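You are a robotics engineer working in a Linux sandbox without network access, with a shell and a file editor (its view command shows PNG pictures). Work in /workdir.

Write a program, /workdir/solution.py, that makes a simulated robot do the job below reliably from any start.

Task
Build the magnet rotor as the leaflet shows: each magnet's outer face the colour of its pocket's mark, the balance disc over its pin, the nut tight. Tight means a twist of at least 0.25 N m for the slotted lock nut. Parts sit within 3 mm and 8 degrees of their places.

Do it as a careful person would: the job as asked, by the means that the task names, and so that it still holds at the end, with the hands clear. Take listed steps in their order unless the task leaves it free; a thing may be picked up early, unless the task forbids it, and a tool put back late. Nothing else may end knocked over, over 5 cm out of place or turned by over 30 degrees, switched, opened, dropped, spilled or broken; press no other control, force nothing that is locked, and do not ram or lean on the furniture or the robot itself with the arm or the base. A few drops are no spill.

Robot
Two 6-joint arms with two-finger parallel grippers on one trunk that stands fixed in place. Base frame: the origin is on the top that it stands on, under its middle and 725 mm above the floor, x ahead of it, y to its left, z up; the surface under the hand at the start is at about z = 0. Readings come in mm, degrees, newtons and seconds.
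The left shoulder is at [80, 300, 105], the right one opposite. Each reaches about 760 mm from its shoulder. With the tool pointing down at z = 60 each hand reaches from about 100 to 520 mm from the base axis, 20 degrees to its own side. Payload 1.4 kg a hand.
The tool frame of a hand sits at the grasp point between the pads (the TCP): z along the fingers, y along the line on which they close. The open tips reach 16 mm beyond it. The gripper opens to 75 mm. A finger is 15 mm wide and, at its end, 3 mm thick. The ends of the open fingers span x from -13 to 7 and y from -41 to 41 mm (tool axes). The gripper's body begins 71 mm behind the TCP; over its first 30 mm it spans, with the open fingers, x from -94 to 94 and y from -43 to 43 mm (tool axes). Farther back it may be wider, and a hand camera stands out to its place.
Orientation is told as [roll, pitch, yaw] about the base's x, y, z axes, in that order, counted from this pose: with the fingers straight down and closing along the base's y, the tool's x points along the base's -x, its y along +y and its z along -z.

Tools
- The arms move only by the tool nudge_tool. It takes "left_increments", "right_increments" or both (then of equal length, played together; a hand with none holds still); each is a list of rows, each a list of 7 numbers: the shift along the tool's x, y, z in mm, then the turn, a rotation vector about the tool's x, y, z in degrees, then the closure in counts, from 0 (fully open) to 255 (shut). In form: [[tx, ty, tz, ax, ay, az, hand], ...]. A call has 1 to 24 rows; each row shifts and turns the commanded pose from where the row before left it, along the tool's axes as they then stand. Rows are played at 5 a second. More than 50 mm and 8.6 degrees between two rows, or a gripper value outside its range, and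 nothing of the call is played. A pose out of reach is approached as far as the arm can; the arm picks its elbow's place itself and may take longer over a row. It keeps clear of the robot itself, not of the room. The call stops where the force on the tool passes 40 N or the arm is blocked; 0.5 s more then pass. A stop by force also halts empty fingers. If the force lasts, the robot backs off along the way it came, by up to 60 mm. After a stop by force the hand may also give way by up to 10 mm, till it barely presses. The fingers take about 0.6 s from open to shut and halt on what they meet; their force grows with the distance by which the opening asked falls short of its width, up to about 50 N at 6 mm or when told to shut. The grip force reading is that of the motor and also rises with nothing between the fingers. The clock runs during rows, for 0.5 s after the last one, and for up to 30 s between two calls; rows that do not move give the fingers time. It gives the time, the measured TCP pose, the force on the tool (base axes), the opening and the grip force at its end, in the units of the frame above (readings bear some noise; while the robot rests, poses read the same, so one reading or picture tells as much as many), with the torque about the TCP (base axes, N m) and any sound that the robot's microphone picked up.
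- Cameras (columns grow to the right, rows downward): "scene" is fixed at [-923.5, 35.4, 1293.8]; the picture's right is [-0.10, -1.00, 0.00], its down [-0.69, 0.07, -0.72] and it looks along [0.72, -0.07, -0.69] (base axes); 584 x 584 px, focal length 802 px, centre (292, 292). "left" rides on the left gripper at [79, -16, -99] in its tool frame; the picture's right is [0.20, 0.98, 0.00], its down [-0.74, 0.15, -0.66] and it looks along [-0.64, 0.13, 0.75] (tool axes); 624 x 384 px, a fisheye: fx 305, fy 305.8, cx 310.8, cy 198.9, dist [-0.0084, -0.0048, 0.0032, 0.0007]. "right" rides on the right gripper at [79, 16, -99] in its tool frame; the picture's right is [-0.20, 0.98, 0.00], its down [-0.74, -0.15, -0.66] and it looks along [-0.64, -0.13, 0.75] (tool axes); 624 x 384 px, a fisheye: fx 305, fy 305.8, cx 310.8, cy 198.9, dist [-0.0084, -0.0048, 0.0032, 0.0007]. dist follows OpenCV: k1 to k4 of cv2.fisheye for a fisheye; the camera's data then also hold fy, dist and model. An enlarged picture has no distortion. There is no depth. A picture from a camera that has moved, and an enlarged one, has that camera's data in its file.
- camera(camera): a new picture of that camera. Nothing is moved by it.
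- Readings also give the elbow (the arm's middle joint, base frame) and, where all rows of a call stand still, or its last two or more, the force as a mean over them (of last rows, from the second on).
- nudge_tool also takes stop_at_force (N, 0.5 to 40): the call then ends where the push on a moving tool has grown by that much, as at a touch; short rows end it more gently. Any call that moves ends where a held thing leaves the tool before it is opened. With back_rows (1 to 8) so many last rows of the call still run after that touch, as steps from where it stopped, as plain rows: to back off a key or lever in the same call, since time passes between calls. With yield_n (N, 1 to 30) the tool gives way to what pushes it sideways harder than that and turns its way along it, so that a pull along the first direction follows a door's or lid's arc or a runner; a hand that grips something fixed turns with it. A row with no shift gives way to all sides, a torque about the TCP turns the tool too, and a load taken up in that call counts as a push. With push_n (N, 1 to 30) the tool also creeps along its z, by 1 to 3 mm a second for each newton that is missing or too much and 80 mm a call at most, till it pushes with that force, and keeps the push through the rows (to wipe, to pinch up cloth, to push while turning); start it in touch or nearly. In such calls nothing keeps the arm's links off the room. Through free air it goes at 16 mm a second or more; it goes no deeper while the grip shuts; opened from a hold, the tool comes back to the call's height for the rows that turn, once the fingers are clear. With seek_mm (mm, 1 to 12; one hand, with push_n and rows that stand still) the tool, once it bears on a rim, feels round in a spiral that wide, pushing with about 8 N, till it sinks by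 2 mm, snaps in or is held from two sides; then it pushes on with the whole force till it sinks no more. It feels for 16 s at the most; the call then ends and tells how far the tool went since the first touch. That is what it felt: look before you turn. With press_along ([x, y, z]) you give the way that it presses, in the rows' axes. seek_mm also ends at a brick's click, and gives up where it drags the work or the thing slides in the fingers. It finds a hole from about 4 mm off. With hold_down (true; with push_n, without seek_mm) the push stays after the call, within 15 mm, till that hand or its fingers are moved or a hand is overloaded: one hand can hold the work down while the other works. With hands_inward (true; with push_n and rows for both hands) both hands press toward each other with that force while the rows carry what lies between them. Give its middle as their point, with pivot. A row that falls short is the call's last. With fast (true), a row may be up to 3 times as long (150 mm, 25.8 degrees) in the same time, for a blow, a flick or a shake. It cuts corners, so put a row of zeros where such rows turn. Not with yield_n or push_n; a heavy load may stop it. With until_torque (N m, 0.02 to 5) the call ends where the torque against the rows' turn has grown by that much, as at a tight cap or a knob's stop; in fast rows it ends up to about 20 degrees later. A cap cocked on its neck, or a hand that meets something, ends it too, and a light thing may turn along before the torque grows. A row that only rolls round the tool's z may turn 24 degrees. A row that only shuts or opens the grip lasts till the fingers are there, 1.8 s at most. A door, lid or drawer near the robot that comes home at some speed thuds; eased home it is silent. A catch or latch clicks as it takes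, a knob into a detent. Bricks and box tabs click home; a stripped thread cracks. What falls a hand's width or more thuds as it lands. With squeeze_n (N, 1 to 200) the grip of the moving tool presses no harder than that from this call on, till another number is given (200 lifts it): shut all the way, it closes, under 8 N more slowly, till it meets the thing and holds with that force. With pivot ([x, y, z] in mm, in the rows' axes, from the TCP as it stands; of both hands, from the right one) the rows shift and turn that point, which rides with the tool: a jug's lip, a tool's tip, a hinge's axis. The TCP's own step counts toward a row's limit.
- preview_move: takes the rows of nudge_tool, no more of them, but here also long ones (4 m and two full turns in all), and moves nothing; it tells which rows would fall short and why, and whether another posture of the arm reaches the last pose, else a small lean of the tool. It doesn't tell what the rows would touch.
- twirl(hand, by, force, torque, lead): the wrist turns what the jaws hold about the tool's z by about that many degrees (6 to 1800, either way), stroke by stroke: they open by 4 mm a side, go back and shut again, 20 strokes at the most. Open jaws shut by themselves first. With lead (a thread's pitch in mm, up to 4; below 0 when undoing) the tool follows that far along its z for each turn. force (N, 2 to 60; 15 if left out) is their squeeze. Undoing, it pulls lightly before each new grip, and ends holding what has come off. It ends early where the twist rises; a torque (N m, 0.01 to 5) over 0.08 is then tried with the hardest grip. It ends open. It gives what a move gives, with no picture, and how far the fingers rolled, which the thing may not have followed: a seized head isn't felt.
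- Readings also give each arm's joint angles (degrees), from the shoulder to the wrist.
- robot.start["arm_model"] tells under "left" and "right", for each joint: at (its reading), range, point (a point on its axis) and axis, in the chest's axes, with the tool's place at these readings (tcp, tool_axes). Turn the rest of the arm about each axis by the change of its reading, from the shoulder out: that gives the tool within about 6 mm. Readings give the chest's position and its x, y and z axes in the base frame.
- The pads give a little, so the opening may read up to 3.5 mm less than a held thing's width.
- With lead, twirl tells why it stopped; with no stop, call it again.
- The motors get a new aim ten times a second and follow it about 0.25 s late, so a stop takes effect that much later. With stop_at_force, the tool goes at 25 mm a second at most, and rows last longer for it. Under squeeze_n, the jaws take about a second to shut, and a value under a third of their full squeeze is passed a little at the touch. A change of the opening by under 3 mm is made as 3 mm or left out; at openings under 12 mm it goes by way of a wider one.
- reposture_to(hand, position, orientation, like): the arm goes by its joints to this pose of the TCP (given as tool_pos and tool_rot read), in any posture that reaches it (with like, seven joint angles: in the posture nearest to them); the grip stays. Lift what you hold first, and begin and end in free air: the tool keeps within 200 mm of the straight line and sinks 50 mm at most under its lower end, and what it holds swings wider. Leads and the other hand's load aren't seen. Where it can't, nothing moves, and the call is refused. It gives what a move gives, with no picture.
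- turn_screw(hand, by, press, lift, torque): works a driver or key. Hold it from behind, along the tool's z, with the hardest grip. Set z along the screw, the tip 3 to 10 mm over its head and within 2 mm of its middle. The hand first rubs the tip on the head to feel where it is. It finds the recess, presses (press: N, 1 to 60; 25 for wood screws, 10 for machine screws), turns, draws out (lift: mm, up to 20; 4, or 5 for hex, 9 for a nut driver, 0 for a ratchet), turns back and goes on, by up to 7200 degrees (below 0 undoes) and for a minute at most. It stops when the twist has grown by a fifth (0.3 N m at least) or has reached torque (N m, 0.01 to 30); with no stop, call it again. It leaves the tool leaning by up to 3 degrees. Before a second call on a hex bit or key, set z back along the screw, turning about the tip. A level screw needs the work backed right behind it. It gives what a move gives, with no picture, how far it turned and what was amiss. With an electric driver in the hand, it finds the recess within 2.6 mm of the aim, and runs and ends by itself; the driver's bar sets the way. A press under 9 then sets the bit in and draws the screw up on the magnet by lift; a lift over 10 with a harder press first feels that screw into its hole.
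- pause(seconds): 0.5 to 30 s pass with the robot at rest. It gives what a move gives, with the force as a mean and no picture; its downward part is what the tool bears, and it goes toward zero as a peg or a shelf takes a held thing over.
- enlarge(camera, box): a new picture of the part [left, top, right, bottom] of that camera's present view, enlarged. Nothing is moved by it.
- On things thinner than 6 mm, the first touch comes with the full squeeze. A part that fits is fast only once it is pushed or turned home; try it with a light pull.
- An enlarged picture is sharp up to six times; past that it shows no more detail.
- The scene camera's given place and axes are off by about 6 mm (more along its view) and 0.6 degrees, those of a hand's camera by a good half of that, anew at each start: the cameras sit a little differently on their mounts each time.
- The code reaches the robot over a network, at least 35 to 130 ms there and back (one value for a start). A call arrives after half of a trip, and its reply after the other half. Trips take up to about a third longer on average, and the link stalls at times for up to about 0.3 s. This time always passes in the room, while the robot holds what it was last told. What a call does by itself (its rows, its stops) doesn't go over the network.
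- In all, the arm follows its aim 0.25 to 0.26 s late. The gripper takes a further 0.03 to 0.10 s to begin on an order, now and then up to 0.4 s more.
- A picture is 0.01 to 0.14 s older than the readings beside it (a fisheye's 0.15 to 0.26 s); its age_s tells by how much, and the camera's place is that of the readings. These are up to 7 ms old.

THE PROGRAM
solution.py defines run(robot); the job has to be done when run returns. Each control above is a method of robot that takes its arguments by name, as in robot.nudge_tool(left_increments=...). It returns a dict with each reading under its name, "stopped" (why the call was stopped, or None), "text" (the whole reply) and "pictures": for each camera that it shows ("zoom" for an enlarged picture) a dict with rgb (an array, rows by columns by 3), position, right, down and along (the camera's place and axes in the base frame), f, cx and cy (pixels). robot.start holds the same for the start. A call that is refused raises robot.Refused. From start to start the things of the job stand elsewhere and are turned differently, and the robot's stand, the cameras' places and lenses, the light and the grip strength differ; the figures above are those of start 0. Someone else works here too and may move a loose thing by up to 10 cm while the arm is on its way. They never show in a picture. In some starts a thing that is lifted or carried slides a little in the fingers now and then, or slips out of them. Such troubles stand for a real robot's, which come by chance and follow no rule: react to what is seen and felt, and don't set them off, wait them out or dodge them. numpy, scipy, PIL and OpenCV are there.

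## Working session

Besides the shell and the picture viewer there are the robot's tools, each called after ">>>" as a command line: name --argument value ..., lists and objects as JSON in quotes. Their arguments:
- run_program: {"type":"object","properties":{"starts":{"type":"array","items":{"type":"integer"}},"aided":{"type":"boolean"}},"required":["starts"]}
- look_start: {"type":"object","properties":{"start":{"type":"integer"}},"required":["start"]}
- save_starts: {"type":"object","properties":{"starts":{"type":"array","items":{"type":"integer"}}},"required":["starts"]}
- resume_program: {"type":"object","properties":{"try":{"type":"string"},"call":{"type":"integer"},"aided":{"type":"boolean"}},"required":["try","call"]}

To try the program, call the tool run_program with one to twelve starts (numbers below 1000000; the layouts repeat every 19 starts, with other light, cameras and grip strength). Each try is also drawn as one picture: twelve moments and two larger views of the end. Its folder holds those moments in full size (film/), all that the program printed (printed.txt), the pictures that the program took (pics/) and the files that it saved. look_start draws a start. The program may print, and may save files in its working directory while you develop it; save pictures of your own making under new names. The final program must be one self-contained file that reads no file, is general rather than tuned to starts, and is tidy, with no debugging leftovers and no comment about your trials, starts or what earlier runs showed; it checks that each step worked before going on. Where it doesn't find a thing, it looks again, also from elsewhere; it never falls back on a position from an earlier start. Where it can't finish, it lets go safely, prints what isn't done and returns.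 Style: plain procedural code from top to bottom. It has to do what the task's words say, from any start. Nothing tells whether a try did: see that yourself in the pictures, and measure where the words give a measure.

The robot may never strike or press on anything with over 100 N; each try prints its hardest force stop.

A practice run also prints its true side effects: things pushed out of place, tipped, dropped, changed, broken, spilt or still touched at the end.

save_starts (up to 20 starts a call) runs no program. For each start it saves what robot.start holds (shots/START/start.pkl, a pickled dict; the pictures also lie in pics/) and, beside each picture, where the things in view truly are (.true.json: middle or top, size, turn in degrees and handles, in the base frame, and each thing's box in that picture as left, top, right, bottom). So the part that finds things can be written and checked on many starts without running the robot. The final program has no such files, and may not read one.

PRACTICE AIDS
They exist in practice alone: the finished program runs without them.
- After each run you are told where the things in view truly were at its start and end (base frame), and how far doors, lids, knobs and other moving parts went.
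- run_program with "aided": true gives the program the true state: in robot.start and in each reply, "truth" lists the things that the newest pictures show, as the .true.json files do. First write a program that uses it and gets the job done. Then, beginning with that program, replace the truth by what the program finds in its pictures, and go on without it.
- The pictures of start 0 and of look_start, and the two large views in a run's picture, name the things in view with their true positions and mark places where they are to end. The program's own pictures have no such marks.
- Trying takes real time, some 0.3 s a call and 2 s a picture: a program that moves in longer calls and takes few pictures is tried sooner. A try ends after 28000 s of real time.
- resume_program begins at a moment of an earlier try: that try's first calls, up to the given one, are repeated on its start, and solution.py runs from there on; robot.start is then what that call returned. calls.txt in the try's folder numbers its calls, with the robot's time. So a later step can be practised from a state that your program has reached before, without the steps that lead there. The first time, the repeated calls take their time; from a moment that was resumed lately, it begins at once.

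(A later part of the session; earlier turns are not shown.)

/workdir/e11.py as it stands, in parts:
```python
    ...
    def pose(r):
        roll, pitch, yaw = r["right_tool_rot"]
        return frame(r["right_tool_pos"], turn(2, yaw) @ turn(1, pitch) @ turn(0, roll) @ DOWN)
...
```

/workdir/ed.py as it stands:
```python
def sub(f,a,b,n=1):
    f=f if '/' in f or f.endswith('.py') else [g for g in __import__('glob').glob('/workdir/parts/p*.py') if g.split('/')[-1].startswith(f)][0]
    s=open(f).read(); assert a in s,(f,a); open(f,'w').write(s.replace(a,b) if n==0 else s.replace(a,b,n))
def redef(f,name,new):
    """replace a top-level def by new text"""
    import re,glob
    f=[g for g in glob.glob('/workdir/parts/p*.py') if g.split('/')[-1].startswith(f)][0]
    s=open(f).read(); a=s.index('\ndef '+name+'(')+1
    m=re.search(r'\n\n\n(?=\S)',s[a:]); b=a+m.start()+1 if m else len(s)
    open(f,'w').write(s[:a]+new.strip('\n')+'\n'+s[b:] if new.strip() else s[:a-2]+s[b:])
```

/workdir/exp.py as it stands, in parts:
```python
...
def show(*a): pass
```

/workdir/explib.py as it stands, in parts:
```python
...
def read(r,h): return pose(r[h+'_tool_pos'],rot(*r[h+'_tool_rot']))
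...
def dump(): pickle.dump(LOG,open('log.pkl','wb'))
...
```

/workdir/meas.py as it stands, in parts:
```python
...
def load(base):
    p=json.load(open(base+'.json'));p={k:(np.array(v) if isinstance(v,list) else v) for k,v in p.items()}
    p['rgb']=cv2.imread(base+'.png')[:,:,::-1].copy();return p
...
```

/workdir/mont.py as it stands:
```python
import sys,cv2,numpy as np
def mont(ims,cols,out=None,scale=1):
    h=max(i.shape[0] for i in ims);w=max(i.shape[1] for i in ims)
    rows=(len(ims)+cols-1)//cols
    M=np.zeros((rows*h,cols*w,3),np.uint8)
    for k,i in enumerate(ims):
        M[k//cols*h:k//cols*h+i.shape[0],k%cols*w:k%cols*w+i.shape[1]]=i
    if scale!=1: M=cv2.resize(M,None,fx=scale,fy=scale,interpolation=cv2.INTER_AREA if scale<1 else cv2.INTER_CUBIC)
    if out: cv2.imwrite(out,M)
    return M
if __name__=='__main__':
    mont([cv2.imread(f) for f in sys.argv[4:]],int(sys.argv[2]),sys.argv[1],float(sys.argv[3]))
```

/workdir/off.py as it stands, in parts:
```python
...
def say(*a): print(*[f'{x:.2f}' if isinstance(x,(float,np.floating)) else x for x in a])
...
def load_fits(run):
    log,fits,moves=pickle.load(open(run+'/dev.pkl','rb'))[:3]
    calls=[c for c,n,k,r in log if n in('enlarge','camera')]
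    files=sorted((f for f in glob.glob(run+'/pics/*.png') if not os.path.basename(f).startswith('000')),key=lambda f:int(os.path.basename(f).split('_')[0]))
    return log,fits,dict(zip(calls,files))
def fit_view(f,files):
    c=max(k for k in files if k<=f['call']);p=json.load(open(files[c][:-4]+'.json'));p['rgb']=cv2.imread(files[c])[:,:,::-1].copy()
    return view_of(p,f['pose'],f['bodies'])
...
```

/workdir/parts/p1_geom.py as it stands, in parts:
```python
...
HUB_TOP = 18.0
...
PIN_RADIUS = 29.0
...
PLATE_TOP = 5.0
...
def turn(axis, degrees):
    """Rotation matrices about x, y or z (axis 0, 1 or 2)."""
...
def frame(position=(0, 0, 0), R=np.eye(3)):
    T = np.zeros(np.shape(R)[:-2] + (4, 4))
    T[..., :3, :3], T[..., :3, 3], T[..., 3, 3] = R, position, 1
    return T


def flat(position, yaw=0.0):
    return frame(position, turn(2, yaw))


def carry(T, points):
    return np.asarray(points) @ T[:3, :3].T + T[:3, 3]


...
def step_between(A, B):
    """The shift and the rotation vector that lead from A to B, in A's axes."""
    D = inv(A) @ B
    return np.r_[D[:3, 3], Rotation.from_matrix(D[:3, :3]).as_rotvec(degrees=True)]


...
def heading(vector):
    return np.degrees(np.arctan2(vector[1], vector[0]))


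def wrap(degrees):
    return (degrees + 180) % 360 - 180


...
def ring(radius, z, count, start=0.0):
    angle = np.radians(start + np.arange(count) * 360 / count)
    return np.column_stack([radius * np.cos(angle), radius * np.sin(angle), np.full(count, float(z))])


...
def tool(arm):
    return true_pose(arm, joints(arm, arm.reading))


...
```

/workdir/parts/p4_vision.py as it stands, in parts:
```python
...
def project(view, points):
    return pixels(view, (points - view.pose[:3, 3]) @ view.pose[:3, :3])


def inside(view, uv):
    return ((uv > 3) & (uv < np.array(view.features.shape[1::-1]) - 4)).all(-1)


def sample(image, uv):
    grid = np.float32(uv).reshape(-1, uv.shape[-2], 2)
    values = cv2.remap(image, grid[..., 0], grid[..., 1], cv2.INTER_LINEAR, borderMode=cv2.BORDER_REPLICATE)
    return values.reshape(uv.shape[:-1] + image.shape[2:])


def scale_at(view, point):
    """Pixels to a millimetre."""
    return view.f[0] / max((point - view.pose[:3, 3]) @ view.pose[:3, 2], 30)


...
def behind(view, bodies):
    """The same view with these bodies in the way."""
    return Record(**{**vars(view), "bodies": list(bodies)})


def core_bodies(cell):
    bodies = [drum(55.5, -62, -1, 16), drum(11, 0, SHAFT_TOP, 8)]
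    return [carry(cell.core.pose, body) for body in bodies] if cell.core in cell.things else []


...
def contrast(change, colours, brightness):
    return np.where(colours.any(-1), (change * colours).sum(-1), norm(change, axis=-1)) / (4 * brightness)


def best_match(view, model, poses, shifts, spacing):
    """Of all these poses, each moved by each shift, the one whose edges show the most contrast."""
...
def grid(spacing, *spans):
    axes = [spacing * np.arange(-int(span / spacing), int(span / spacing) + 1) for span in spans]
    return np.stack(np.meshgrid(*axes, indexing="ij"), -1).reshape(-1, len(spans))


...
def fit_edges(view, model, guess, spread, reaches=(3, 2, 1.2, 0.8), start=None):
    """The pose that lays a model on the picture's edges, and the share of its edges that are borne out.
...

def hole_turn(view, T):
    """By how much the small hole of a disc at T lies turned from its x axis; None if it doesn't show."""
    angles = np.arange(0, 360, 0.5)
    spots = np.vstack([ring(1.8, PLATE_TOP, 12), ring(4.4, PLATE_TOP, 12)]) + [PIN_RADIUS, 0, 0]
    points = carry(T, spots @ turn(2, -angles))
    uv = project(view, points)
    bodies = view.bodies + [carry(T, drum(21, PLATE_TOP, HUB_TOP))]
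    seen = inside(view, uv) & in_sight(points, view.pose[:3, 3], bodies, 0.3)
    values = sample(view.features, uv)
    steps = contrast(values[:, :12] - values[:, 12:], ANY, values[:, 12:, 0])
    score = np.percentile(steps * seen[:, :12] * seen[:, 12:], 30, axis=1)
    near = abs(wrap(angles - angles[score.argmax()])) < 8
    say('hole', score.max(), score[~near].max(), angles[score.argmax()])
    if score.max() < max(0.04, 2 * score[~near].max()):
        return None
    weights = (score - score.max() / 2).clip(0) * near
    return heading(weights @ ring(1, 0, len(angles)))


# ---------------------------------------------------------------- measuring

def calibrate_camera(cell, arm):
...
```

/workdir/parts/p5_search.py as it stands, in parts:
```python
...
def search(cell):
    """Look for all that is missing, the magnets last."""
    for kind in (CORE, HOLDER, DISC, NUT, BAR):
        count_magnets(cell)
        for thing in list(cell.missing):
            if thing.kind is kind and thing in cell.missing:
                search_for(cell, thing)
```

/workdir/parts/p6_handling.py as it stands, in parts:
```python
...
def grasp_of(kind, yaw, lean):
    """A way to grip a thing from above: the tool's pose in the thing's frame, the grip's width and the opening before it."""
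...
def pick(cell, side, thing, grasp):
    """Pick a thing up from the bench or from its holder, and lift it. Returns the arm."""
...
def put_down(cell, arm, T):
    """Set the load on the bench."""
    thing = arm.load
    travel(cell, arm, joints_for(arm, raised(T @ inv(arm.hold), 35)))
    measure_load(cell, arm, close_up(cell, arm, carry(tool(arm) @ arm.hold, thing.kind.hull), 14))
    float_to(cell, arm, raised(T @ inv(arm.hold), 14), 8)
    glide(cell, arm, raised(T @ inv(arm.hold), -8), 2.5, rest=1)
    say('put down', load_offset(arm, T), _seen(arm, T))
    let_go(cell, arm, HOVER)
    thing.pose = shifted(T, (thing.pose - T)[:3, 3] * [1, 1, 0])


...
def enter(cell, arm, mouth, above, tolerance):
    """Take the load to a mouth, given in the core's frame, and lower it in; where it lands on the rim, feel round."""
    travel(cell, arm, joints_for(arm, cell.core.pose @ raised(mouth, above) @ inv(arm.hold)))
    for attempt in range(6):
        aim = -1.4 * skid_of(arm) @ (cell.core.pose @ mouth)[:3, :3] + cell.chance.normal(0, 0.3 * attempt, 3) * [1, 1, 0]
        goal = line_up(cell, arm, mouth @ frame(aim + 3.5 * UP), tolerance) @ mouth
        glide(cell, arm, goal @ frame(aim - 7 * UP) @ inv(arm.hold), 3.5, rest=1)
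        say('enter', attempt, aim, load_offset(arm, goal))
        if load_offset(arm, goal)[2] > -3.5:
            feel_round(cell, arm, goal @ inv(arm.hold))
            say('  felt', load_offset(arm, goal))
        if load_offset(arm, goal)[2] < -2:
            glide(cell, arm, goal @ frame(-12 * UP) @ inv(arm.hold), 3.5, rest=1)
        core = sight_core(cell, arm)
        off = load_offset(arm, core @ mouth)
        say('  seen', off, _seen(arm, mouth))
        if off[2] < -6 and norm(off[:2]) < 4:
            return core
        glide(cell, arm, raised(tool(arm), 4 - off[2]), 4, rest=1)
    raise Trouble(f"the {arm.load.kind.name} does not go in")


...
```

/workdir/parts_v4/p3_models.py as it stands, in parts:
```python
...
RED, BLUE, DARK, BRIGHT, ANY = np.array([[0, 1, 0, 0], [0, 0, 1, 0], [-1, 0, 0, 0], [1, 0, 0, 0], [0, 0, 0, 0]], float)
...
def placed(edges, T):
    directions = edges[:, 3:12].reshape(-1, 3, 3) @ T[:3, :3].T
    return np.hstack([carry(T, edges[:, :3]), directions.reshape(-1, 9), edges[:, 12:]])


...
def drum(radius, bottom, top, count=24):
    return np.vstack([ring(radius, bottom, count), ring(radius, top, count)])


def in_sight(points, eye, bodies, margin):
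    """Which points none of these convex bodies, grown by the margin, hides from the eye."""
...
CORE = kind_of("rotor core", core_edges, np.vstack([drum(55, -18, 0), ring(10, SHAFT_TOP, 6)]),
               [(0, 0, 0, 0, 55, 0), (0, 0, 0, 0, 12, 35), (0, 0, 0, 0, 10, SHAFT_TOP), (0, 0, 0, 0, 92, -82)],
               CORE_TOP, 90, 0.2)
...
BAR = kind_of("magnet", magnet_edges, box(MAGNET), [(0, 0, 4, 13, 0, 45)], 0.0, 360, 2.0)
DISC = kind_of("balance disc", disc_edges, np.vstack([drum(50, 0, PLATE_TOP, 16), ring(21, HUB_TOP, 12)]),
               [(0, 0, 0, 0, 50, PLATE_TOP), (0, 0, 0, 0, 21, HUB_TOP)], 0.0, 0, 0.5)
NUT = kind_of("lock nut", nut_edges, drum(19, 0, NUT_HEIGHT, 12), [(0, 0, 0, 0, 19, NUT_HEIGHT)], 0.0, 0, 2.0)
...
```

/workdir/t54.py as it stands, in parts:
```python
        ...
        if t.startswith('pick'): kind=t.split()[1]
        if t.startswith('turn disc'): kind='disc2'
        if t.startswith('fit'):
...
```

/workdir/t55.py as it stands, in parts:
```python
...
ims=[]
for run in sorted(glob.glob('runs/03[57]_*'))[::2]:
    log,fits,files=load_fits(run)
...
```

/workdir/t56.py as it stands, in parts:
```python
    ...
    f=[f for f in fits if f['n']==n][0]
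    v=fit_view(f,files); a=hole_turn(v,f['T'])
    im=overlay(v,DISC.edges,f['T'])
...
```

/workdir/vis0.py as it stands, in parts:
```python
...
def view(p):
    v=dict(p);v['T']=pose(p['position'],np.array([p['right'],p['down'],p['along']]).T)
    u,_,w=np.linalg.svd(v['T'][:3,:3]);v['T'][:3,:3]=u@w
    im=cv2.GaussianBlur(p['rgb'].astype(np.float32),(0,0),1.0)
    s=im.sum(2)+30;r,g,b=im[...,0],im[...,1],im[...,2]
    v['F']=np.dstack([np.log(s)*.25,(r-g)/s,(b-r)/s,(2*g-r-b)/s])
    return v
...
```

View /workdir/tmp/a.png

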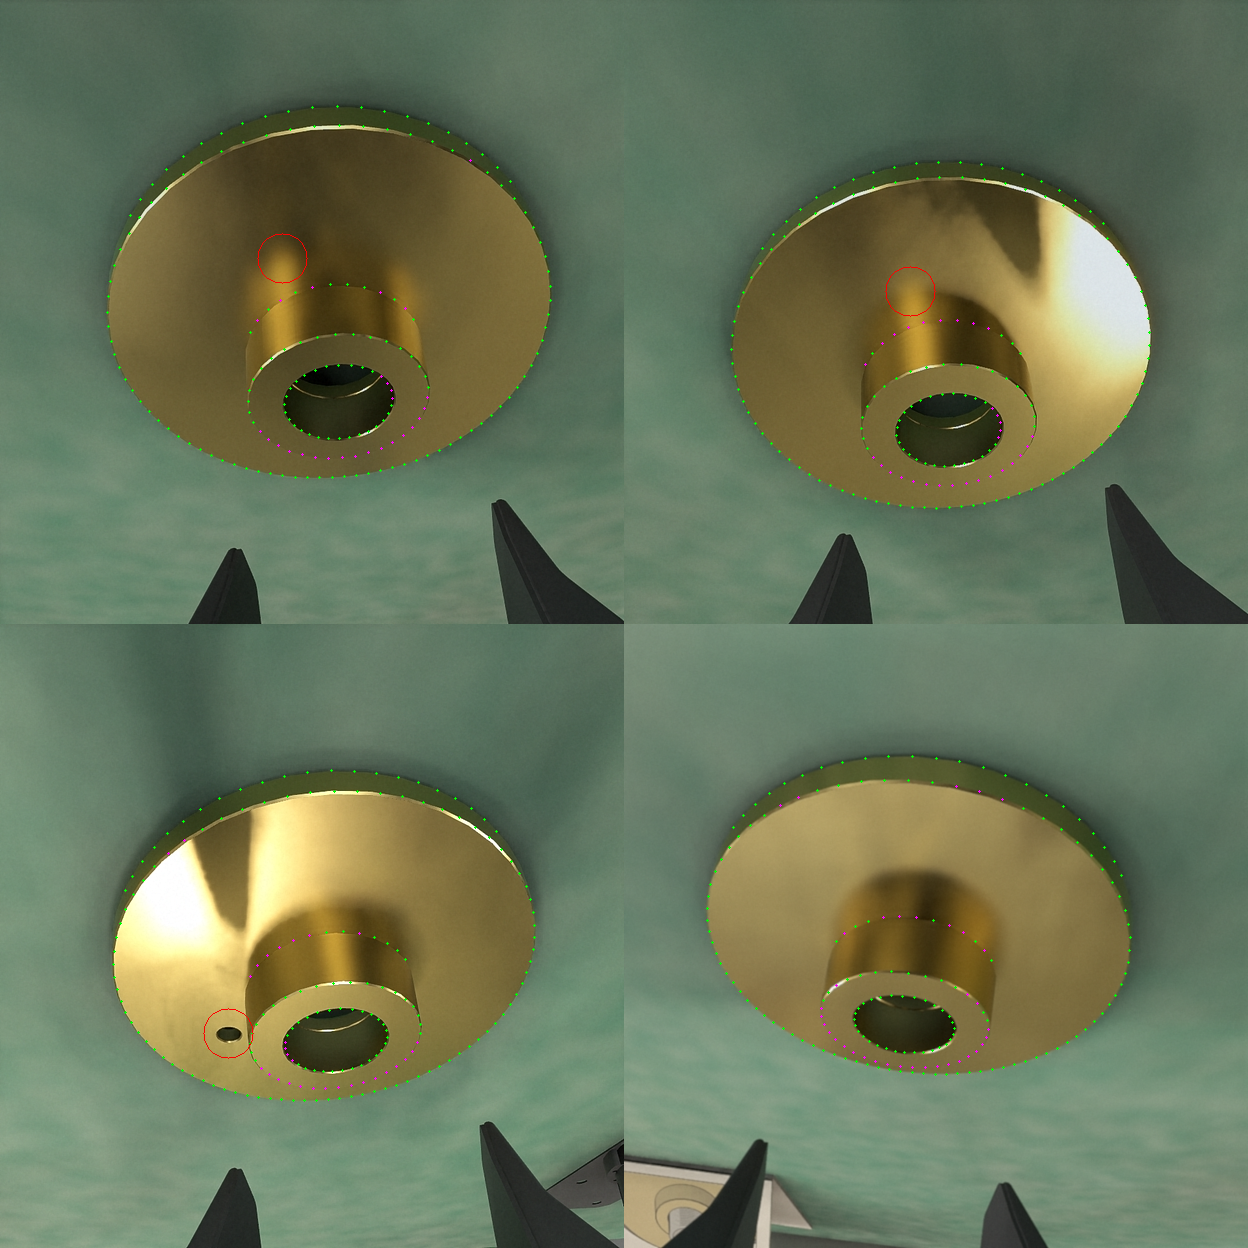

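```bash
cd /workdir && cat > t57.py <<'EOF'
from off import *
import re
D=[]
for run in sorted(glob.glob('runs/03[3-7]_*')):
    if not os.path.exists(run+'/dev.pkl'): continue
    try: log,fits,files=load_fits(run)
    except Exception as e: continue
    F={f['n']:f for f in fits}; recent=[]
    for l in open(run+'/dev.txt'):
        m=re.match(r'\[(\d+) \d+\] (.*)',l)
        if not m: continue
        c,t=int(m[1]),m[2]
        if t.startswith('fit'): recent=[n for n in recent if F[n]['call']==c]+[int(t.split()[1])]
        if t.startswith('on shaft'): recent=recent[-1:]
        if t.startswith('hole') and recent:
            f=max((F[n] for n in recent),key=lambda f:f['q'])
            try: v=fit_view(f,files)
            except Exception: continue
            T=f['T']
            rr=np.arange(0.5,9,.5); angles=np.arange(0,360,.5)
            spots=np.vstack([ring(r,PLATE_TOP,12) for r in rr])+[PIN_RADIUS,0,0]
            pts=carry(T,spots@turn(2,-angles)); uv=project(v,pts)
            bodies=v.bodies+[carry(T,drum(21,PLATE_TOP,HUB_TOP))]
            seen=inside(v,uv)&in_sight(pts,v.pose[:3,3],bodies,.3)
            vals=sample(v.features,uv)
            g=np.pad(grid(.25,8,8),((0,0),(0,1)))+[PIN_RADIUS,0,PLATE_TOP]
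            crops=np.uint8(np.array([sample(v.rgb,project(v,carry(T@flat((0,0,0),a),g)).reshape(65,65,2)) for a in range(0,360,4)]).clip(0,255))[...,::-1]
            D.append(dict(run=run[5:],c=c,log=t,vals=np.float16(vals).reshape(720,len(rr),12,4),seen=seen.reshape(720,len(rr),12),crops=crops,scale=scale_at(v,T[:3,3]),z=T[2,3]))
print(len(D)); pickle.dump(D,open('tmp/holes.pkl','wb'))
EOF
time python t57.py; ls -la tmp/holes.pkl
```

```text
194
-rw-r--r-- 1 agent agent 477805811 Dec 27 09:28 tmp/holes.pkl
real	1m32.405s
user	1m24.077s
sys	0m7.599s
```

```bash
cd /workdir && cat > t58.py <<'EOF'
from off import *
D=pickle.load(open('tmp/holes.pkl','rb'))
rr=list(np.arange(0.5,9,.5));angles=np.arange(0,360,.5)
def old(d):
    v=np.float32(d['vals']);i,o=rr.index(2),rr.index(4.5)
    st=contrast(v[:,i]-v[:,o],ANY,v[:,o,:,0])
    return np.percentile(st*d['seen'][:,i]*d['seen'][:,o],30,axis=1)
def new(d):
    v=np.float32(d['vals']);i,o,w=rr.index(2),rr.index(4),rr.index(6)
    st=contrast(v[:,i]-v[:,o],ANY,v[:,o,:,0])-contrast(v[:,w]-v[:,o],ANY,v[:,o,:,0])
    return np.percentile(st*d['seen'][:,i]*d['seen'][:,o],30,axis=1)
def dec(s):
    near=abs(wrap(angles-angles[s.argmax()]))<8
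    return s.max(),s[~near].max(),angles[s.argmax()]
R=[]
for d in D:
    a,b=dec(old(d)),dec(new(d))
    R.append((a,b,d))
R.sort(key=lambda r:r[1][0])
ims=[]
for a,b,d in R:
    if a[0]<.04 and b[0]<.02: continue
    im=cv2.resize(d['crops'][int(round(b[2]/4))%90],(100,100))
    im=np.vstack([im,np.zeros((26,100,3),np.uint8)])
    cv2.putText(im,f'{a[0]*100:.0f}/{a[1]*100:.0f} '+('Y' if a[0]>max(.04,2*a[1]) else 'n')+('' if abs(wrap(a[2]-b[2]))<5 else ' diff'),(2,110),0,.38,(0,255,255),1)
    cv2.putText(im,f'{b[0]*100:.1f}/{b[1]*100:.1f} z{d["z"]:.0f}',(2,123),0,.38,(0,255,0),1)
    ims.append(im)
print(len(ims)); mont(ims,16,'tmp/a.png')
EOF
python t58.py
```

```text
185
```

View /workdir/tmp/a.png

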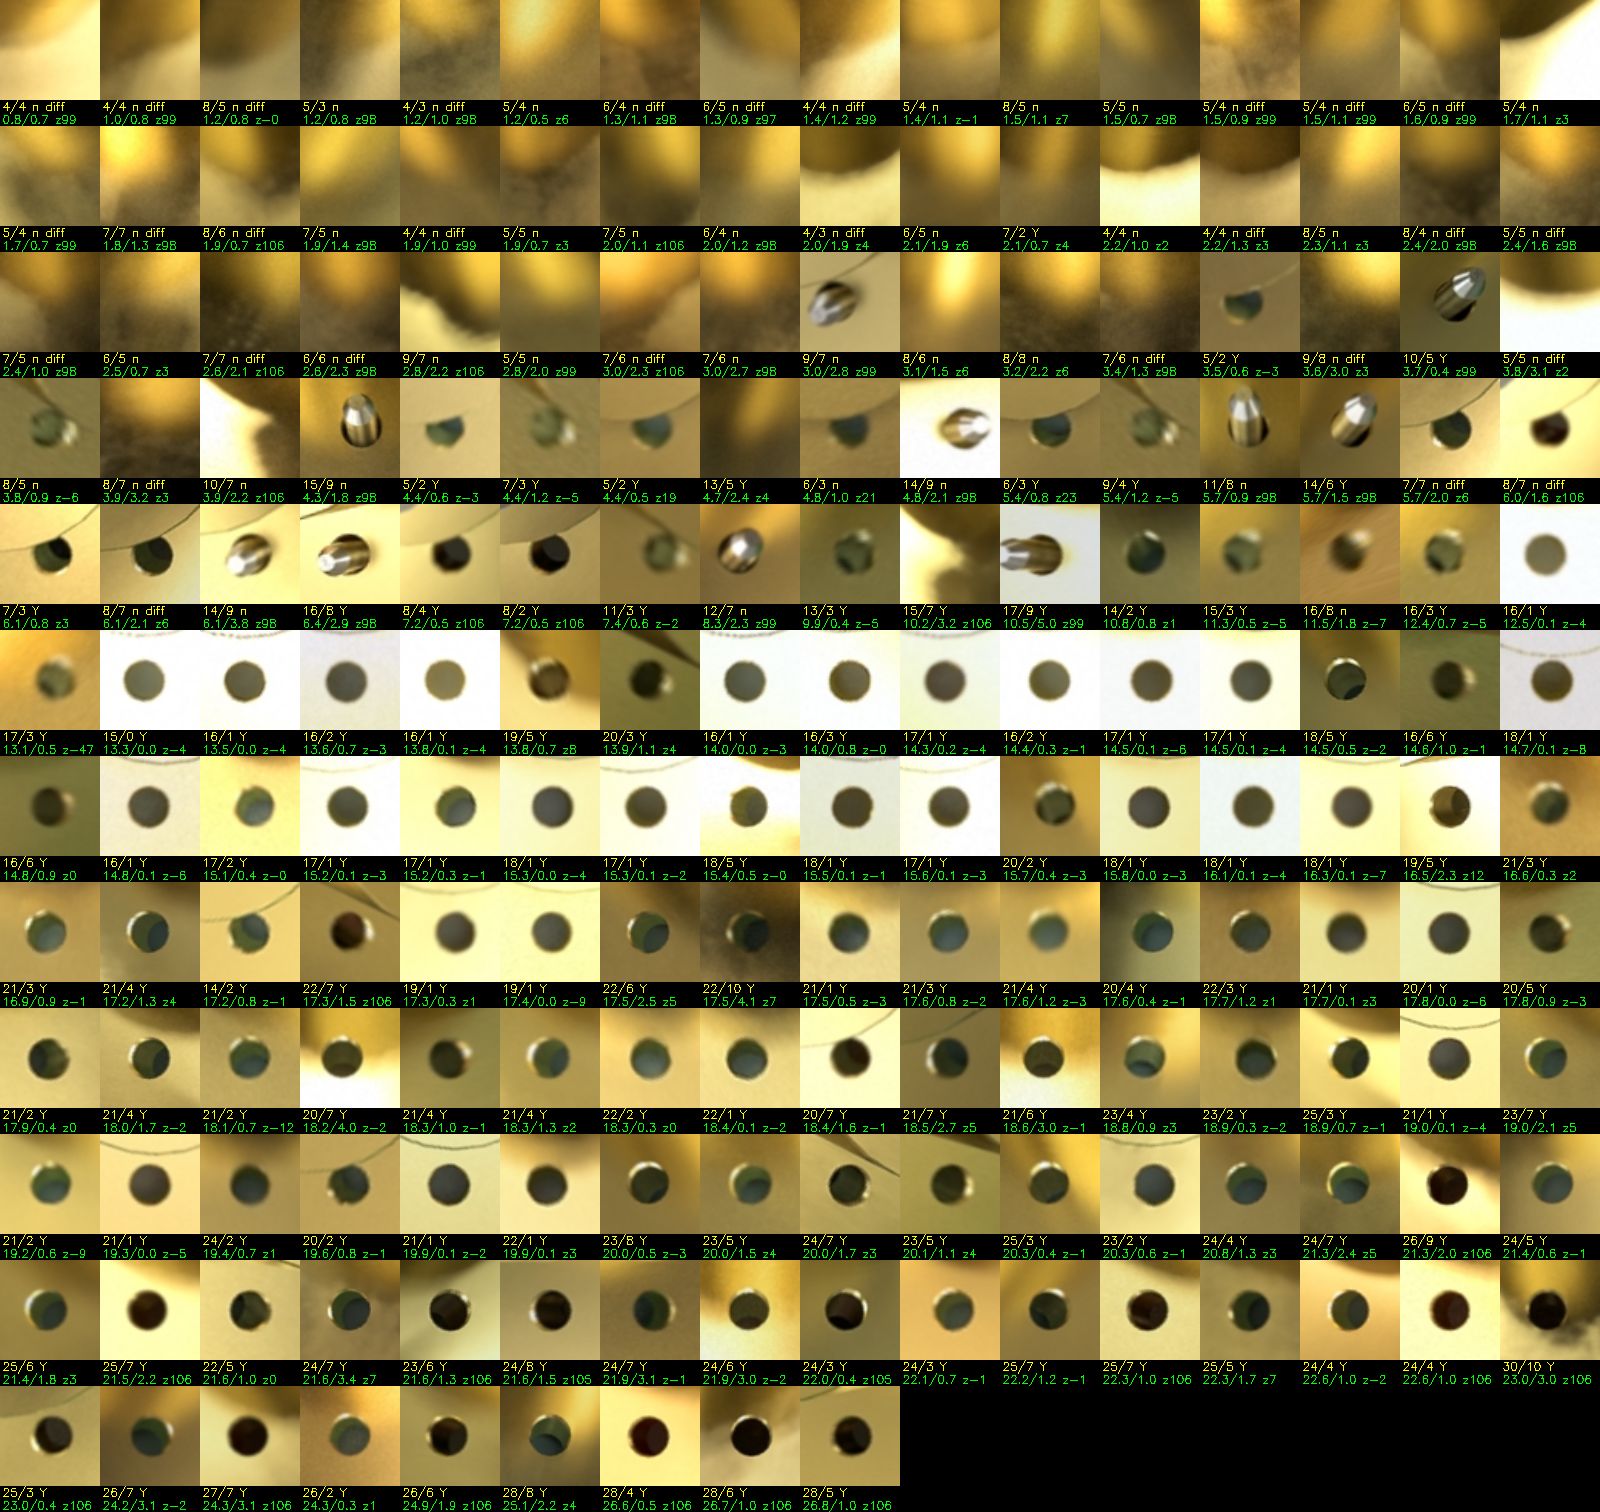

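```bash
cd /workdir && python - <<'EOF'
s=open('t58.py').read()
s=s.replace("st=contrast(v[:,i]-v[:,o],ANY,v[:,o,:,0])-contrast(v[:,w]-v[:,o],ANY,v[:,o,:,0])","b=np.log(v[...,0]);st=b[:,o]-b[:,i]-abs(b[:,w]-b[:,o])")
s=s.replace("if a[0]<.04 and b[0]<.02: continue","if b[0]<.03 or b[0]>.6: continue")
open('t58.py','w').write(s)
EOF
python t58.py
```

```text
58
```

View /workdir/tmp/a.png

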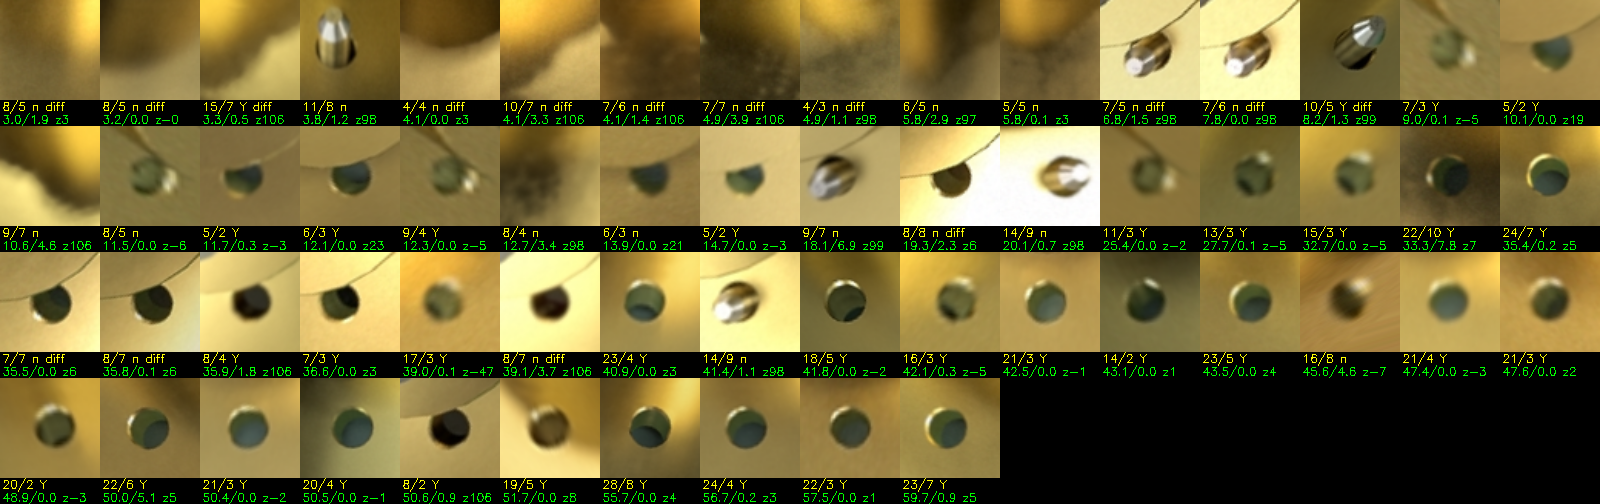

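```bash
cd /workdir && cat ed.py && cat > tmp/edit12.py <<'EOF'
import sys; sys.path.insert(0,'/workdir')
from ed import *
redef('p4','hole_turn','''def hole_turn(view, T):
    """By how much the small hole of a disc at T lies turned from its x axis; None if it doesn't show.

    Unlike a reflection, the hole is a dark spot with a sharp rim in even surroundings.
    """
    angles = np.arange(0, 360, 0.5)
    spots = np.vstack([ring(radius, PLATE_TOP, 12) for radius in (2, 4, 6)]) + [PIN_RADIUS, 0, 0]
    points = carry(T, spots @ turn(2, -angles))
    uv = project(view, points)
    bodies = view.bodies + [carry(T, drum(21, PLATE_TOP, HUB_TOP))]
    seen = inside(view, uv) & in_sight(points, view.pose[:3, 3], bodies, 0.3)
    within, round_it, beyond = np.hsplit(np.log(sample(view.features, uv)[..., 0]), 3)
    steps = round_it - within - abs(beyond - round_it)
    score = np.percentile(steps * seen[:, :12] * seen[:, 12:24], 30, axis=1).clip(0)
    near = abs(wrap(angles - angles[score.argmax()])) < 8
    say('hole', score.max(), score[~near].max(), angles[score.argmax()])
    if score.max() < 0.07 + 3 * score[~near].max():
        return None
    weights = (score - score.max() / 2).clip(0) * near
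    return heading(weights @ ring(1, 0, len(angles)))
''')
redef('p4','measure_load','''def fit_slid_load(view, model, T):
    """Fit a load that may have slid along the x and z of the tool at T, or have turned about its y.

    Returns the tool pose at which it would sit as it was gripped, and the quality; a turn needs the better fit.
    """
    pad, shifts, fits = frame((0, 0, 10)), (grid(1.0, 10, 0, 13) + [0, 0, 6]) @ T[:3, :3].T, []
    pitches = np.arange(-60, 61, 6)
    for guess in T @ pad @ frame(R=turn(1, pitches)) @ inv(pad):
        start = best_match(view, model, [guess], shifts, 1.5)
        fits.append(fit_edges(view, model, guess, (3, 0.4, 10, 1.2, 3, 0.6), start=start))
    return fits[np.argmax([quality for _, quality in fits] - abs(pitches) / 150)]


def measure_load(cell, arm, view):
    """Refresh how the load sits in the fingers, whose soft pads let it tilt a little, and whether it shows there."""
    T, hold = tool(arm), arm.gripped

    def model(eye):
        return placed(arm.load.kind.edges(carry(inv(hold), eye)), hold)

    bare = behind(view, view.bodies[:4] + core_bodies(cell))
    seen, quality = fit_edges(bare, model, T, (0.7, 0.4, 0.5, 1.2, 0.8, 0.6))
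    step = step_between(T, seen)
    if 0 < quality < 0.72 or norm(step[:3]) > 1.5 or abs(step[4]) > 1.5:
        slid, better = fit_slid_load(bare, model, T)
        say('slid?', quality, step, better, step_between(T, slid))
        if better > max(0.6, quality + 0.1 * (quality < 0.72)):
            seen, quality = slid, better
            arm.gripped = inv(T) @ seen @ hold
    if quality > 0.55:
        arm.hold, arm.load_seen = inv(T) @ seen @ hold, True
        view.bodies[4] = carry(T @ arm.hold, arm.load.kind.hull)
    elif 0 < quality < 0.4:
        arm.load_seen = False
''')
sub('p3','(0, 0, 0, 0, 92, -82)','(0, 0, 65, 65, 1, -83)')
sub('p6',"if off[2] < -6 and norm(off[:2]) < 4:","if off[2] < -6 and norm(off[:2]) < 4 and (arm.load_seen or attempt > 1):")
EOF
python tmp/edit12.py && cat > t59.py <<'EOF'
"""replay the slid fits of the runs with the new search"""
from off import *
import re,time
for run in sorted(glob.glob('runs/03[57]_*')):
    log,fits,files=load_fits(run); F={f['n']:f for f in fits}
    L=open(run+'/dev.txt').read().split('\n'); kind=None; first={}
    for i,l in enumerate(L):
        m=re.match(r'\[(\d+) \d+\] (.*)',l)
        if not m: continue
        c,t=int(m[1]),m[2]
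        if t.startswith('pick'): kind=t.split()[1]; done=False; pick=t+L[i+1]
        if t.startswith('grip'): off=np.array(t.split('[')[1].split(']')[0].replace('-',' -').split(),float)
        if t.startswith('fit'): first.setdefault(c,int(t.split()[1]))
        if t.startswith('turn disc'): done=True
        if t.startswith(('line up','  seen')) and not done and c in first:
            f=F[first[c]]; sl=[x for x in L if x.startswith(f'[{c} ') and 'slid?' in x]
            if f['q']>=.72 and not sl: continue
            lean=float(re.search(r'lean (\S+)',pick)[1].replace('None','99')); w=float(pick.split('width')[1])
            if lean==99: continue
            K={'magnet':BAR,'balance':DISC,'lock':NUT}[kind]; v=fit_view(f,files); T=f['guess']; best=None
            for yaw in ({26:(0,180),8:(90,270)}.get(int(w),(0,))):
                hold=frame(-off[:3]*[.5,0,.7])@inv(grasp_of(K,yaw,lean).pose)
                def model(eye): return placed(K.edges(carry(inv(hold), eye)), hold)
                t0=time.time(); S,q=fit_slid_load(v,model,T)
                if best is None or q-abs(step_between(T,S)[4])/150>best[0]: best=(q-abs(step_between(T,S)[4])/150,q,step_between(T,S).round(1),time.time()-t0)
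            print(run[5:],c,kind[:3],'q %.2f'%f['q'],'| old',sl[0].split(']')[2][:6]+sl[0].split('[')[3] if sl else '-','| new %.2f'%best[1],best[2],'%.1fs'%best[3])
            if sl and run[-3:]!='219': done=True
EOF
python t59.py | cut -c1-150
```

```text
def sub(f,a,b,n=1):
    f=f if '/' in f or f.endswith('.py') else [g for g in __import__('glob').glob('/workdir/parts/p*.py') if g.split('/')[-1].startswith(f)][0]
    s=open(f).read(); assert a in s,(f,a); open(f,'w').write(s.replace(a,b) if n==0 else s.replace(a,b,n))
def redef(f,name,new):
    """replace a top-level def by new text"""
    import re,glob
    f=[g for g in glob.glob('/workdir/parts/p*.py') if g.split('/')[-1].startswith(f)][0]
    s=open(f).read(); a=s.index('\ndef '+name+'(')+1
    m=re.search(r'\n\n\n(?=\S)',s[a:]); b=a+m.start()+1 if m else len(s)
    open(f,'w').write(s[:a]+new.strip('\n')+'\n'+s[b:] if new.strip() else s[:a-2]+s[b:])Traceback (most recent call last):
  File "/workdir/t59.py", line 18, in <module>
    lean=float(re.search(r'lean (\S+)',pick)[1].replace('None','99')); w=float(pick.split('width')[1])
                                                                         ~~~~~^^^^^^^^^^^^^^^^^^^^^^^^
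ValueError: could not convert string to float: ' 8.00[168 254] travel right [ 42.6   4.  107.7  59.2  38.3  79.3] [-2.7 -0.6  0.6  0.9  1.   2.1] [ 2.5  0.  -2.1  0.1 -2.4 -1.1]'
```

```bash
cd /workdir && sed -i "s/w=float(pick.split('width')\[1\])/w=float(pick.split('width')[1][:6].split('[')[0])/" t59.py && python t59.py | cut -c1-150
```

```text
035_start150 176 mag q 0.58 | old  0.69 -0.2 -0.   1.9  0.2 -2.4 -0.2] | new 0.74 [-0.7 -0.1  2.2  0.1 -1.5 -0.3] 1.2s
035_start150 267 mag q 0.19 | old  1.00 -1.6 -0.1 -1.8 -0.2 -0.8  0. ] | new 1.00 [-1.1 -0.1 -2.4 -0.  -0.9  0.1] 1.2s
035_start150 301 mag q 0.26 | old  1.00 -1.9  0.1 -2.7 -0.3 -0.4 -0.2] | new 1.00 [-0.5 -0.  -4.4 -0.1 -0.6 -0. ] 1.1s
035_start151 295 mag q 0.71 | old - | new 0.95 [ 0.2  0.2  7.9 -0.5  1.5 -0.1] 1.2s
035_start151 302 mag q 0.67 | old - | new 0.95 [ 0.2  0.2  7.7 -0.6  1.7 -0.2] 1.2s
035_start151 309 mag q 0.70 | old - | new 0.91 [ 0.   0.2  6.6 -0.4  0.8 -0.2] 1.2s
035_start151 465 bal q 0.19 | old  0.93  2.2  0.3  3.9 -0.4  1.8  0. ] | new 0.92 [ 2.2  0.3  4.  -0.4  1.7 -0. ] 1.1s
035_start152 265 mag q 1.00 | old  1.00 -1.1  0.  -1.1  0.3 -0.4 -0. ] | new 1.00 [-0.6  0.1 -1.6  0.2 -0.5 -0.1] 1.2s
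035_start153 375 bal q 0.68 | old - | new 0.86 [ 1.5 -0.1 -1.1  0.   0.1  0. ] 1.1s
035_start155 369 mag q 0.65 | old - | new 1.00 [ 0.6  0.1  0.6 -0.3 -4.6 -0. ] 1.2s
035_start156 70 mag q 0.46 | old  0.91  2.2 -0.   1.8  0.3 -1.   0.1] | new 1.00 [ 2.  -0.   1.8  0.4 -0.8 -0. ] 1.3s
035_start156 86 mag q 0.51 | old  1.00 -0.1  0.1  2.  -0.  -1.9 -0.1] | new 1.00 [-0.5  0.1  2.6  0.1 -1.8 -0. ] 0.9s
035_start156 232 mag q 0.70 | old - | new 0.88 [ 1.2  0.1  2.5  0.3 -0.5 -0.1] 1.0s
035_start156 237 mag q 0.70 | old - | new 0.90 [1.1 0.1 2.4 0.1 0.  0.1] 1.3s
035_start156 240 mag q 0.68 | old - | new 0.96 [ 1.   0.1  2.4  0.   0.3 -0.1] 1.1s
035_start156 336 bal q 0.16 | old  0.81  1.2  0.   2.5  0.2  0.9 -0. ] | new 0.83 [ 1.2  0.   2.6  0.2  0.9 -0. ] 1.1s
035_start157 276 mag q 0.19 | old  0.00  0.  0.  0. -0.  0. -0.] | new 0.71 [ 0.3  0.1  1.4 -0.3 -0.7 -0. ] 0.5s
035_start158 194 mag q 0.67 | old - | new 1.00 [-1.9  0.1  1.5 -0.3  5.5  0. ] 1.0s
035_start158 418 loc q 0.72 | old - | new 0.83 [-0.8 -0.  -0.7 -0.   0.6  0. ] 1.5s
035_start159 85 mag q 0.55 | old  1.00  0.3  0.1  1.8 -0.2 -1.2 -0. ] | new 1.00 [-0.   0.1  2.3 -0.2 -1.1 -0. ] 1.2s
035_start160 263 mag q 1.00 | old  1.00 -1.3  0.1 -1.2 -0.3 -0.3  0.1] | new 1.00 [-1.1  0.1 -1.5 -0.4 -0.4  0. ] 1.2s
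037_start212 59 mag q 0.41 | old  0.99  4.3  0.  10.2  0.3 -1.1 -0. ] | new 1.00 [ 3.7 -0.1 11.1  0.2 -0.6 -0. ] 1.5s
037_start212 225 mag q 0.50 | old  0.97  0.7 -0.   4.7  0.3 -1.9  0. ] | new 0.95 [-0.  -0.2  5.6  0.4 -1.6  0. ] 1.5s
037_start212 359 mag q 0.65 | old - | new 0.98 [ 0.2 -0.   1.  -0.6 -1.5 -0. ] 0.8s
037_start212 369 mag q 0.67 | old - | new 1.00 [ 0.3 -0.1  0.9 -0.5 -1.6 -0. ] 1.0s
037_start212 372 mag q 0.65 | old - | new 0.99 [ 0.3 -0.   1.  -0.5 -1.5 -0. ] 0.7s
037_start212 379 mag q 0.66 | old - | new 1.00 [ 0.3 -0.1  0.9 -0.5 -1.6 -0. ] 1.0s
037_start212 388 mag q 0.65 | old - | new 1.00 [ 0.6  0.1  1.1 -0.5 -4.4  0.1] 1.2s
037_start212 486 loc q 0.81 | old  0.87 -1.5 -0.  -1.5 -0.1  3.2 -0. ] | new 0.87 [-1.4 -0.  -1.4 -0.   2.7 -0. ] 1.7s
037_start214 83 mag q 1.00 | old  1.00 -1.   0.  -1.6 -0.1 -0.6  0. ] | new 1.00 [-0.6  0.1 -2.1 -0.3 -0.7  0. ] 1.0s
037_start214 284 mag q 0.72 | old - | new 0.92 [ 1.5 -0.  -1.2  0.1 -0.2 -0. ] 0.8s
037_start214 289 mag q 0.62 | old  0.62  0.4 -0.1  0.1  0.1 -0.4  0. ] | new 1.00 [-3.1  0.   2.8 -0.1 24.   0. ] 0.6s
037_start215 195 mag q 0.68 | old - | new 1.00 [-1.4  0.2  0.6 -0.6  5.4  0.1] 0.8s
037_start215 243 mag q 0.63 | old  0.99 -2.8  0.2 -0.7  0.5 -0.3  0.2] | new 0.99 [-2.6  0.2 -1.1  0.5 -0.2  0.2] 1.1s
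037_start215 303 mag q 0.45 | old  0.62  1.1 -0.2  0.   0.9  1.5 -0.1] | new 0.88 [ 0.9 -0.2 -0.   1.  -1.1 -0. ] 1.0s
037_start215 386 loc q 0.72 | old - | new 0.80 [ 0.1 -0.1 -0.5  0.2  0.5  0. ] 1.6s
037_start219 62 mag q 0.43 | old  0.98  1.5 -0.1  2.4  0.3 -0.9  0. ] | new 1.00 [ 1.3 -0.1  2.5  0.3 -0.8 -0. ] 1.0s
037_start219 134 mag q 0.54 | old  1.00  2.  -0.   0.4  0.1 -1.   0.1] | new 1.00 [ 2.  -0.   0.4  0.1 -1.   0.1] 1.4s
037_start219 197 mag q 0.39 | old  0.68  8.1 -0.1  6.8 -0.  -3.9  0.2] | new 1.00 [ 1.3 -0.2 15.9 -0.2  0.2  0.1] 1.4s
037_start219 207 mag q 0.69 | old - | new 1.00 [ 2.1 -0.1 14.8  0.4 -1.8  0.1] 1.3s
037_start219 217 mag q 0.69 | old - | new 1.00 [ 2.1 -0.1 14.4  1.  -1.4  0. ] 1.3s
037_start219 227 mag q 0.69 | old - | new 1.00 [ 2.1 -0.1 14.4  1.1 -1.3 -0. ] 1.1s
037_start219 239 mag q 0.22 | old  0.47 -3.5 -0.1 -3.   0.4  0.  -0. ] | new 1.00 [-0.9 -0.   8.3  0.6 43.4 -0.2] 0.9s
037_start219 241 mag q 0.21 | old  0.49 -3.3 -0.1 -3.4  0.3  0.6  0. ] | new 1.00 [ 0.5 -0.   7.3  0.4 38.  -0.2] 0.9s
037_start219 247 mag q 0.28 | old  0.29  1.3 -0.   0.6  0.4  3.  -0. ] | new 1.00 [ 0.6 -0.1  6.9  0.2 39.   0. ] 1.1s
037_start219 254 mag q 0.29 | old  0.29  1.1 -0.1 -0.1  0.3  1.3 -0. ] | new 1.00 [ 0.7 -0.   6.8  0.3 39.2 -0. ] 1.0s
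037_start219 257 mag q 0.19 | old  0.48  5.6  0.1  2.6  0.4 12.8  0. ] | new 1.00 [ 0.8 -0.   6.8  0.2 38.9 -0. ] 1.2s
037_start219 259 mag q 0.26 | old  0.48  5.6  0.1  2.8  0.4 12.7  0. ] | new 0.99 [ 0.8 -0.1  6.7  0.2 38.9 -0. ] 1.3s
037_start219 268 mag q 0.27 | old  0.29  1.3 -0.   0.4  0.3  2.6 -0. ] | new 1.00 [ 0.7 -0.   6.8  0.2 39.1 -0. ] 1.3s
037_start219 271 mag q 0.23 | old  0.47  5.8  0.1  3.1  0.3 12.1  0.1] | new 1.00 [ 0.7 -0.   6.8  0.2 38.9  0. ] 1.3s
037_start219 273 mag q 0.27 | old  0.47  5.7  0.   3.2  0.3 12.2  0. ] | new 1.00 [ 0.7 -0.1  6.8  0.2 38.9  0. ] 1.3s
037_start219 282 mag q 0.28 | old  0.29  1.2 -0.   0.6  0.3  2.9 -0. ] | new 1.00 [ 0.7 -0.1  6.8  0.2 38.8  0. ] 1.5s
037_start219 289 mag q 0.28 | old  0.30  1.1 -0.   0.4  0.2  2.4 -0. ] | new 1.00 [ 0.7 -0.1  6.8  0.2 38.8  0. ] 1.2s
037_start219 292 mag q 0.28 | old  0.28  1.  -0.  -0.   0.3  1.4 -0. ] | new 1.00 [ 0.7 -0.1  6.9  0.2 38.8  0. ] 1.4s
037_start219 295 mag q 0.23 | old  0.47  5.9  0.1  3.   0.3 12.1  0.1] | new 1.00 [ 0.7 -0.   6.9  0.2 38.9  0. ] 1.4s
037_start219 297 mag q 0.28 | old  0.48  5.6  0.1  3.4  0.3 12.2  0. ] | new 1.00 [ 0.7 -0.1  6.8  0.2 38.7  0. ] 1.2s
037_start219 301 mag q 0.28 | old  0.29  1.2 -0.   0.6  0.3  2.9 -0. ] | new 1.00 [ 0.7 -0.1  6.9  0.2 38.8  0. ] 1.4s
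037_start219 308 mag q 0.28 | old  0.48  6.   0.1  2.7  0.3 11.9  0. ] | new 0.99 [ 0.7 -0.1  6.8  0.2 38.7  0. ] 1.2s
037_start219 316 mag q 0.27 | old  0.31  1.8 -0.   1.2  0.3  2.  -0. ] | new 1.00 [ 0.7 -0.1  6.8  0.2 38.8  0. ] 1.4s
037_start219 324 mag q 0.23 | old  0.47  5.8  0.1  3.1  0.3 12.1  0. ] | new 1.00 [ 0.7 -0.   6.8  0.2 38.9  0. ] 1.4s
037_start220 62 mag q 0.41 | old  0.98  0.7 -0.   4.   0.2 -1.3  0. ] | new 0.99 [ 0.2 -0.1  4.7  0.2 -1.   0. ] 1.4s
037_start220 94 mag q 0.22 | old  1.00 -1.7  0.1 -1.6  0.1 -0.9 -0.1] | new 1.00 [-1.2  0.1 -2.2  0.  -1.  -0.1] 1.4s
037_start220 332 bal q 0.18 | old  0.83  2.6 -0.1  3.5 -0.3 -0.5  0.1] | new 0.84 [ 2.5 -0.1  3.5 -0.3 -0.5  0.1] 1.2s
037_start221 241 mag q 0.69 | old - | new 0.91 [-1.7 -0.  -0.7 -0.2 -1.5 -0.2] 1.4s
037_start221 246 mag q 0.72 | old - | new 0.94 [-0.8  0.1 -1.4 -0.2 -0.2  0. ] 1.2s
037_start221 284 mag q 0.72 | old - | new 0.79 [ 0.4 -0.1  0.6  0.9 -0.3 -0.1] 1.2s
037_start221 291 mag q 0.58 | old  0.00 -0.  0. -0.  0. -0. -0.] | new 0.63 [ 0.3 -0.1  0.7  0.5 -0.1 -0. ] 0.7s
037_start222 88 mag q 0.10 | old  1.00 -1.8 -0.  -2.5 -0.2 -0.8  0.1] | new 1.00 [-1.  -0.1 -3.4 -0.  -1.   0.1] 1.4s
037_start223 122 mag q 1.00 | old  0.98  1.4 -0.1  1.3 -0.4 -0.1  0. ] | new 0.98 [ 1.3 -0.   1.5 -0.3 -0.1 -0. ] 1.3s
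037_start223 187 mag q 0.44 | old  0.99 -0.3  0.   3.5 -0.3  0.5 -0.1] | new 0.99 [-1.   0.1  4.5 -0.4  0.8 -0.1] 1.2s
037_start223 256 mag q 0.46 | old  0.98  1.5 -0.   0.9 -0.1  1.   0.1] | new 0.98 [ 1.4  0.1  1.  -0.2  0.6  0.1] 1.1s
037_start225 273 mag q 0.69 | old - | new 0.89 [ 3.  -0.2  1.6 -0.4 -0.3 -0.2] 1.2s
037_start225 276 mag q 0.60 | old  0.88  3.6 -0.1  0.7 -0.4  0.1 -0.1] | new 0.95 [ 3.4 -0.1  1.1 -0.3 -0.1 -0.1] 1.0s
037_start225 301 mag q 0.71 | old - | new 0.75 [ 0.2  0.  -0.6 -0.4 -0.5  0.1] 1.0s
037_start225 308 mag q 0.70 | old - | new 0.80 [ 0.3  0.  -0.7 -0.2 -0.6  0. ] 1.0s
037_start225 315 mag q 0.69 | old - | new 0.78 [ 0.3  0.  -0.7 -0.3 -0.5  0.1] 1.0s
037_start225 318 mag q 0.66 | old - | new 0.93 [-2.6  0.   1.8 -0.2 18.   0.1] 0.9s
037_start226 177 mag q 0.63 | old  0.69 -0.9 -0.1  1.5 -0.2 -2.6 -0.1] | new 0.71 [-1.5 -0.1  1.9 -0.3 -1.5 -0.1] 1.3s
037_start227 301 mag q 0.58 | old  1.00 -1.5  0.1  3.  -0.8 -1.1  0.1] | new 0.99 [-2.2  0.   3.7 -0.8 -0.6  0.1] 1.2s
```

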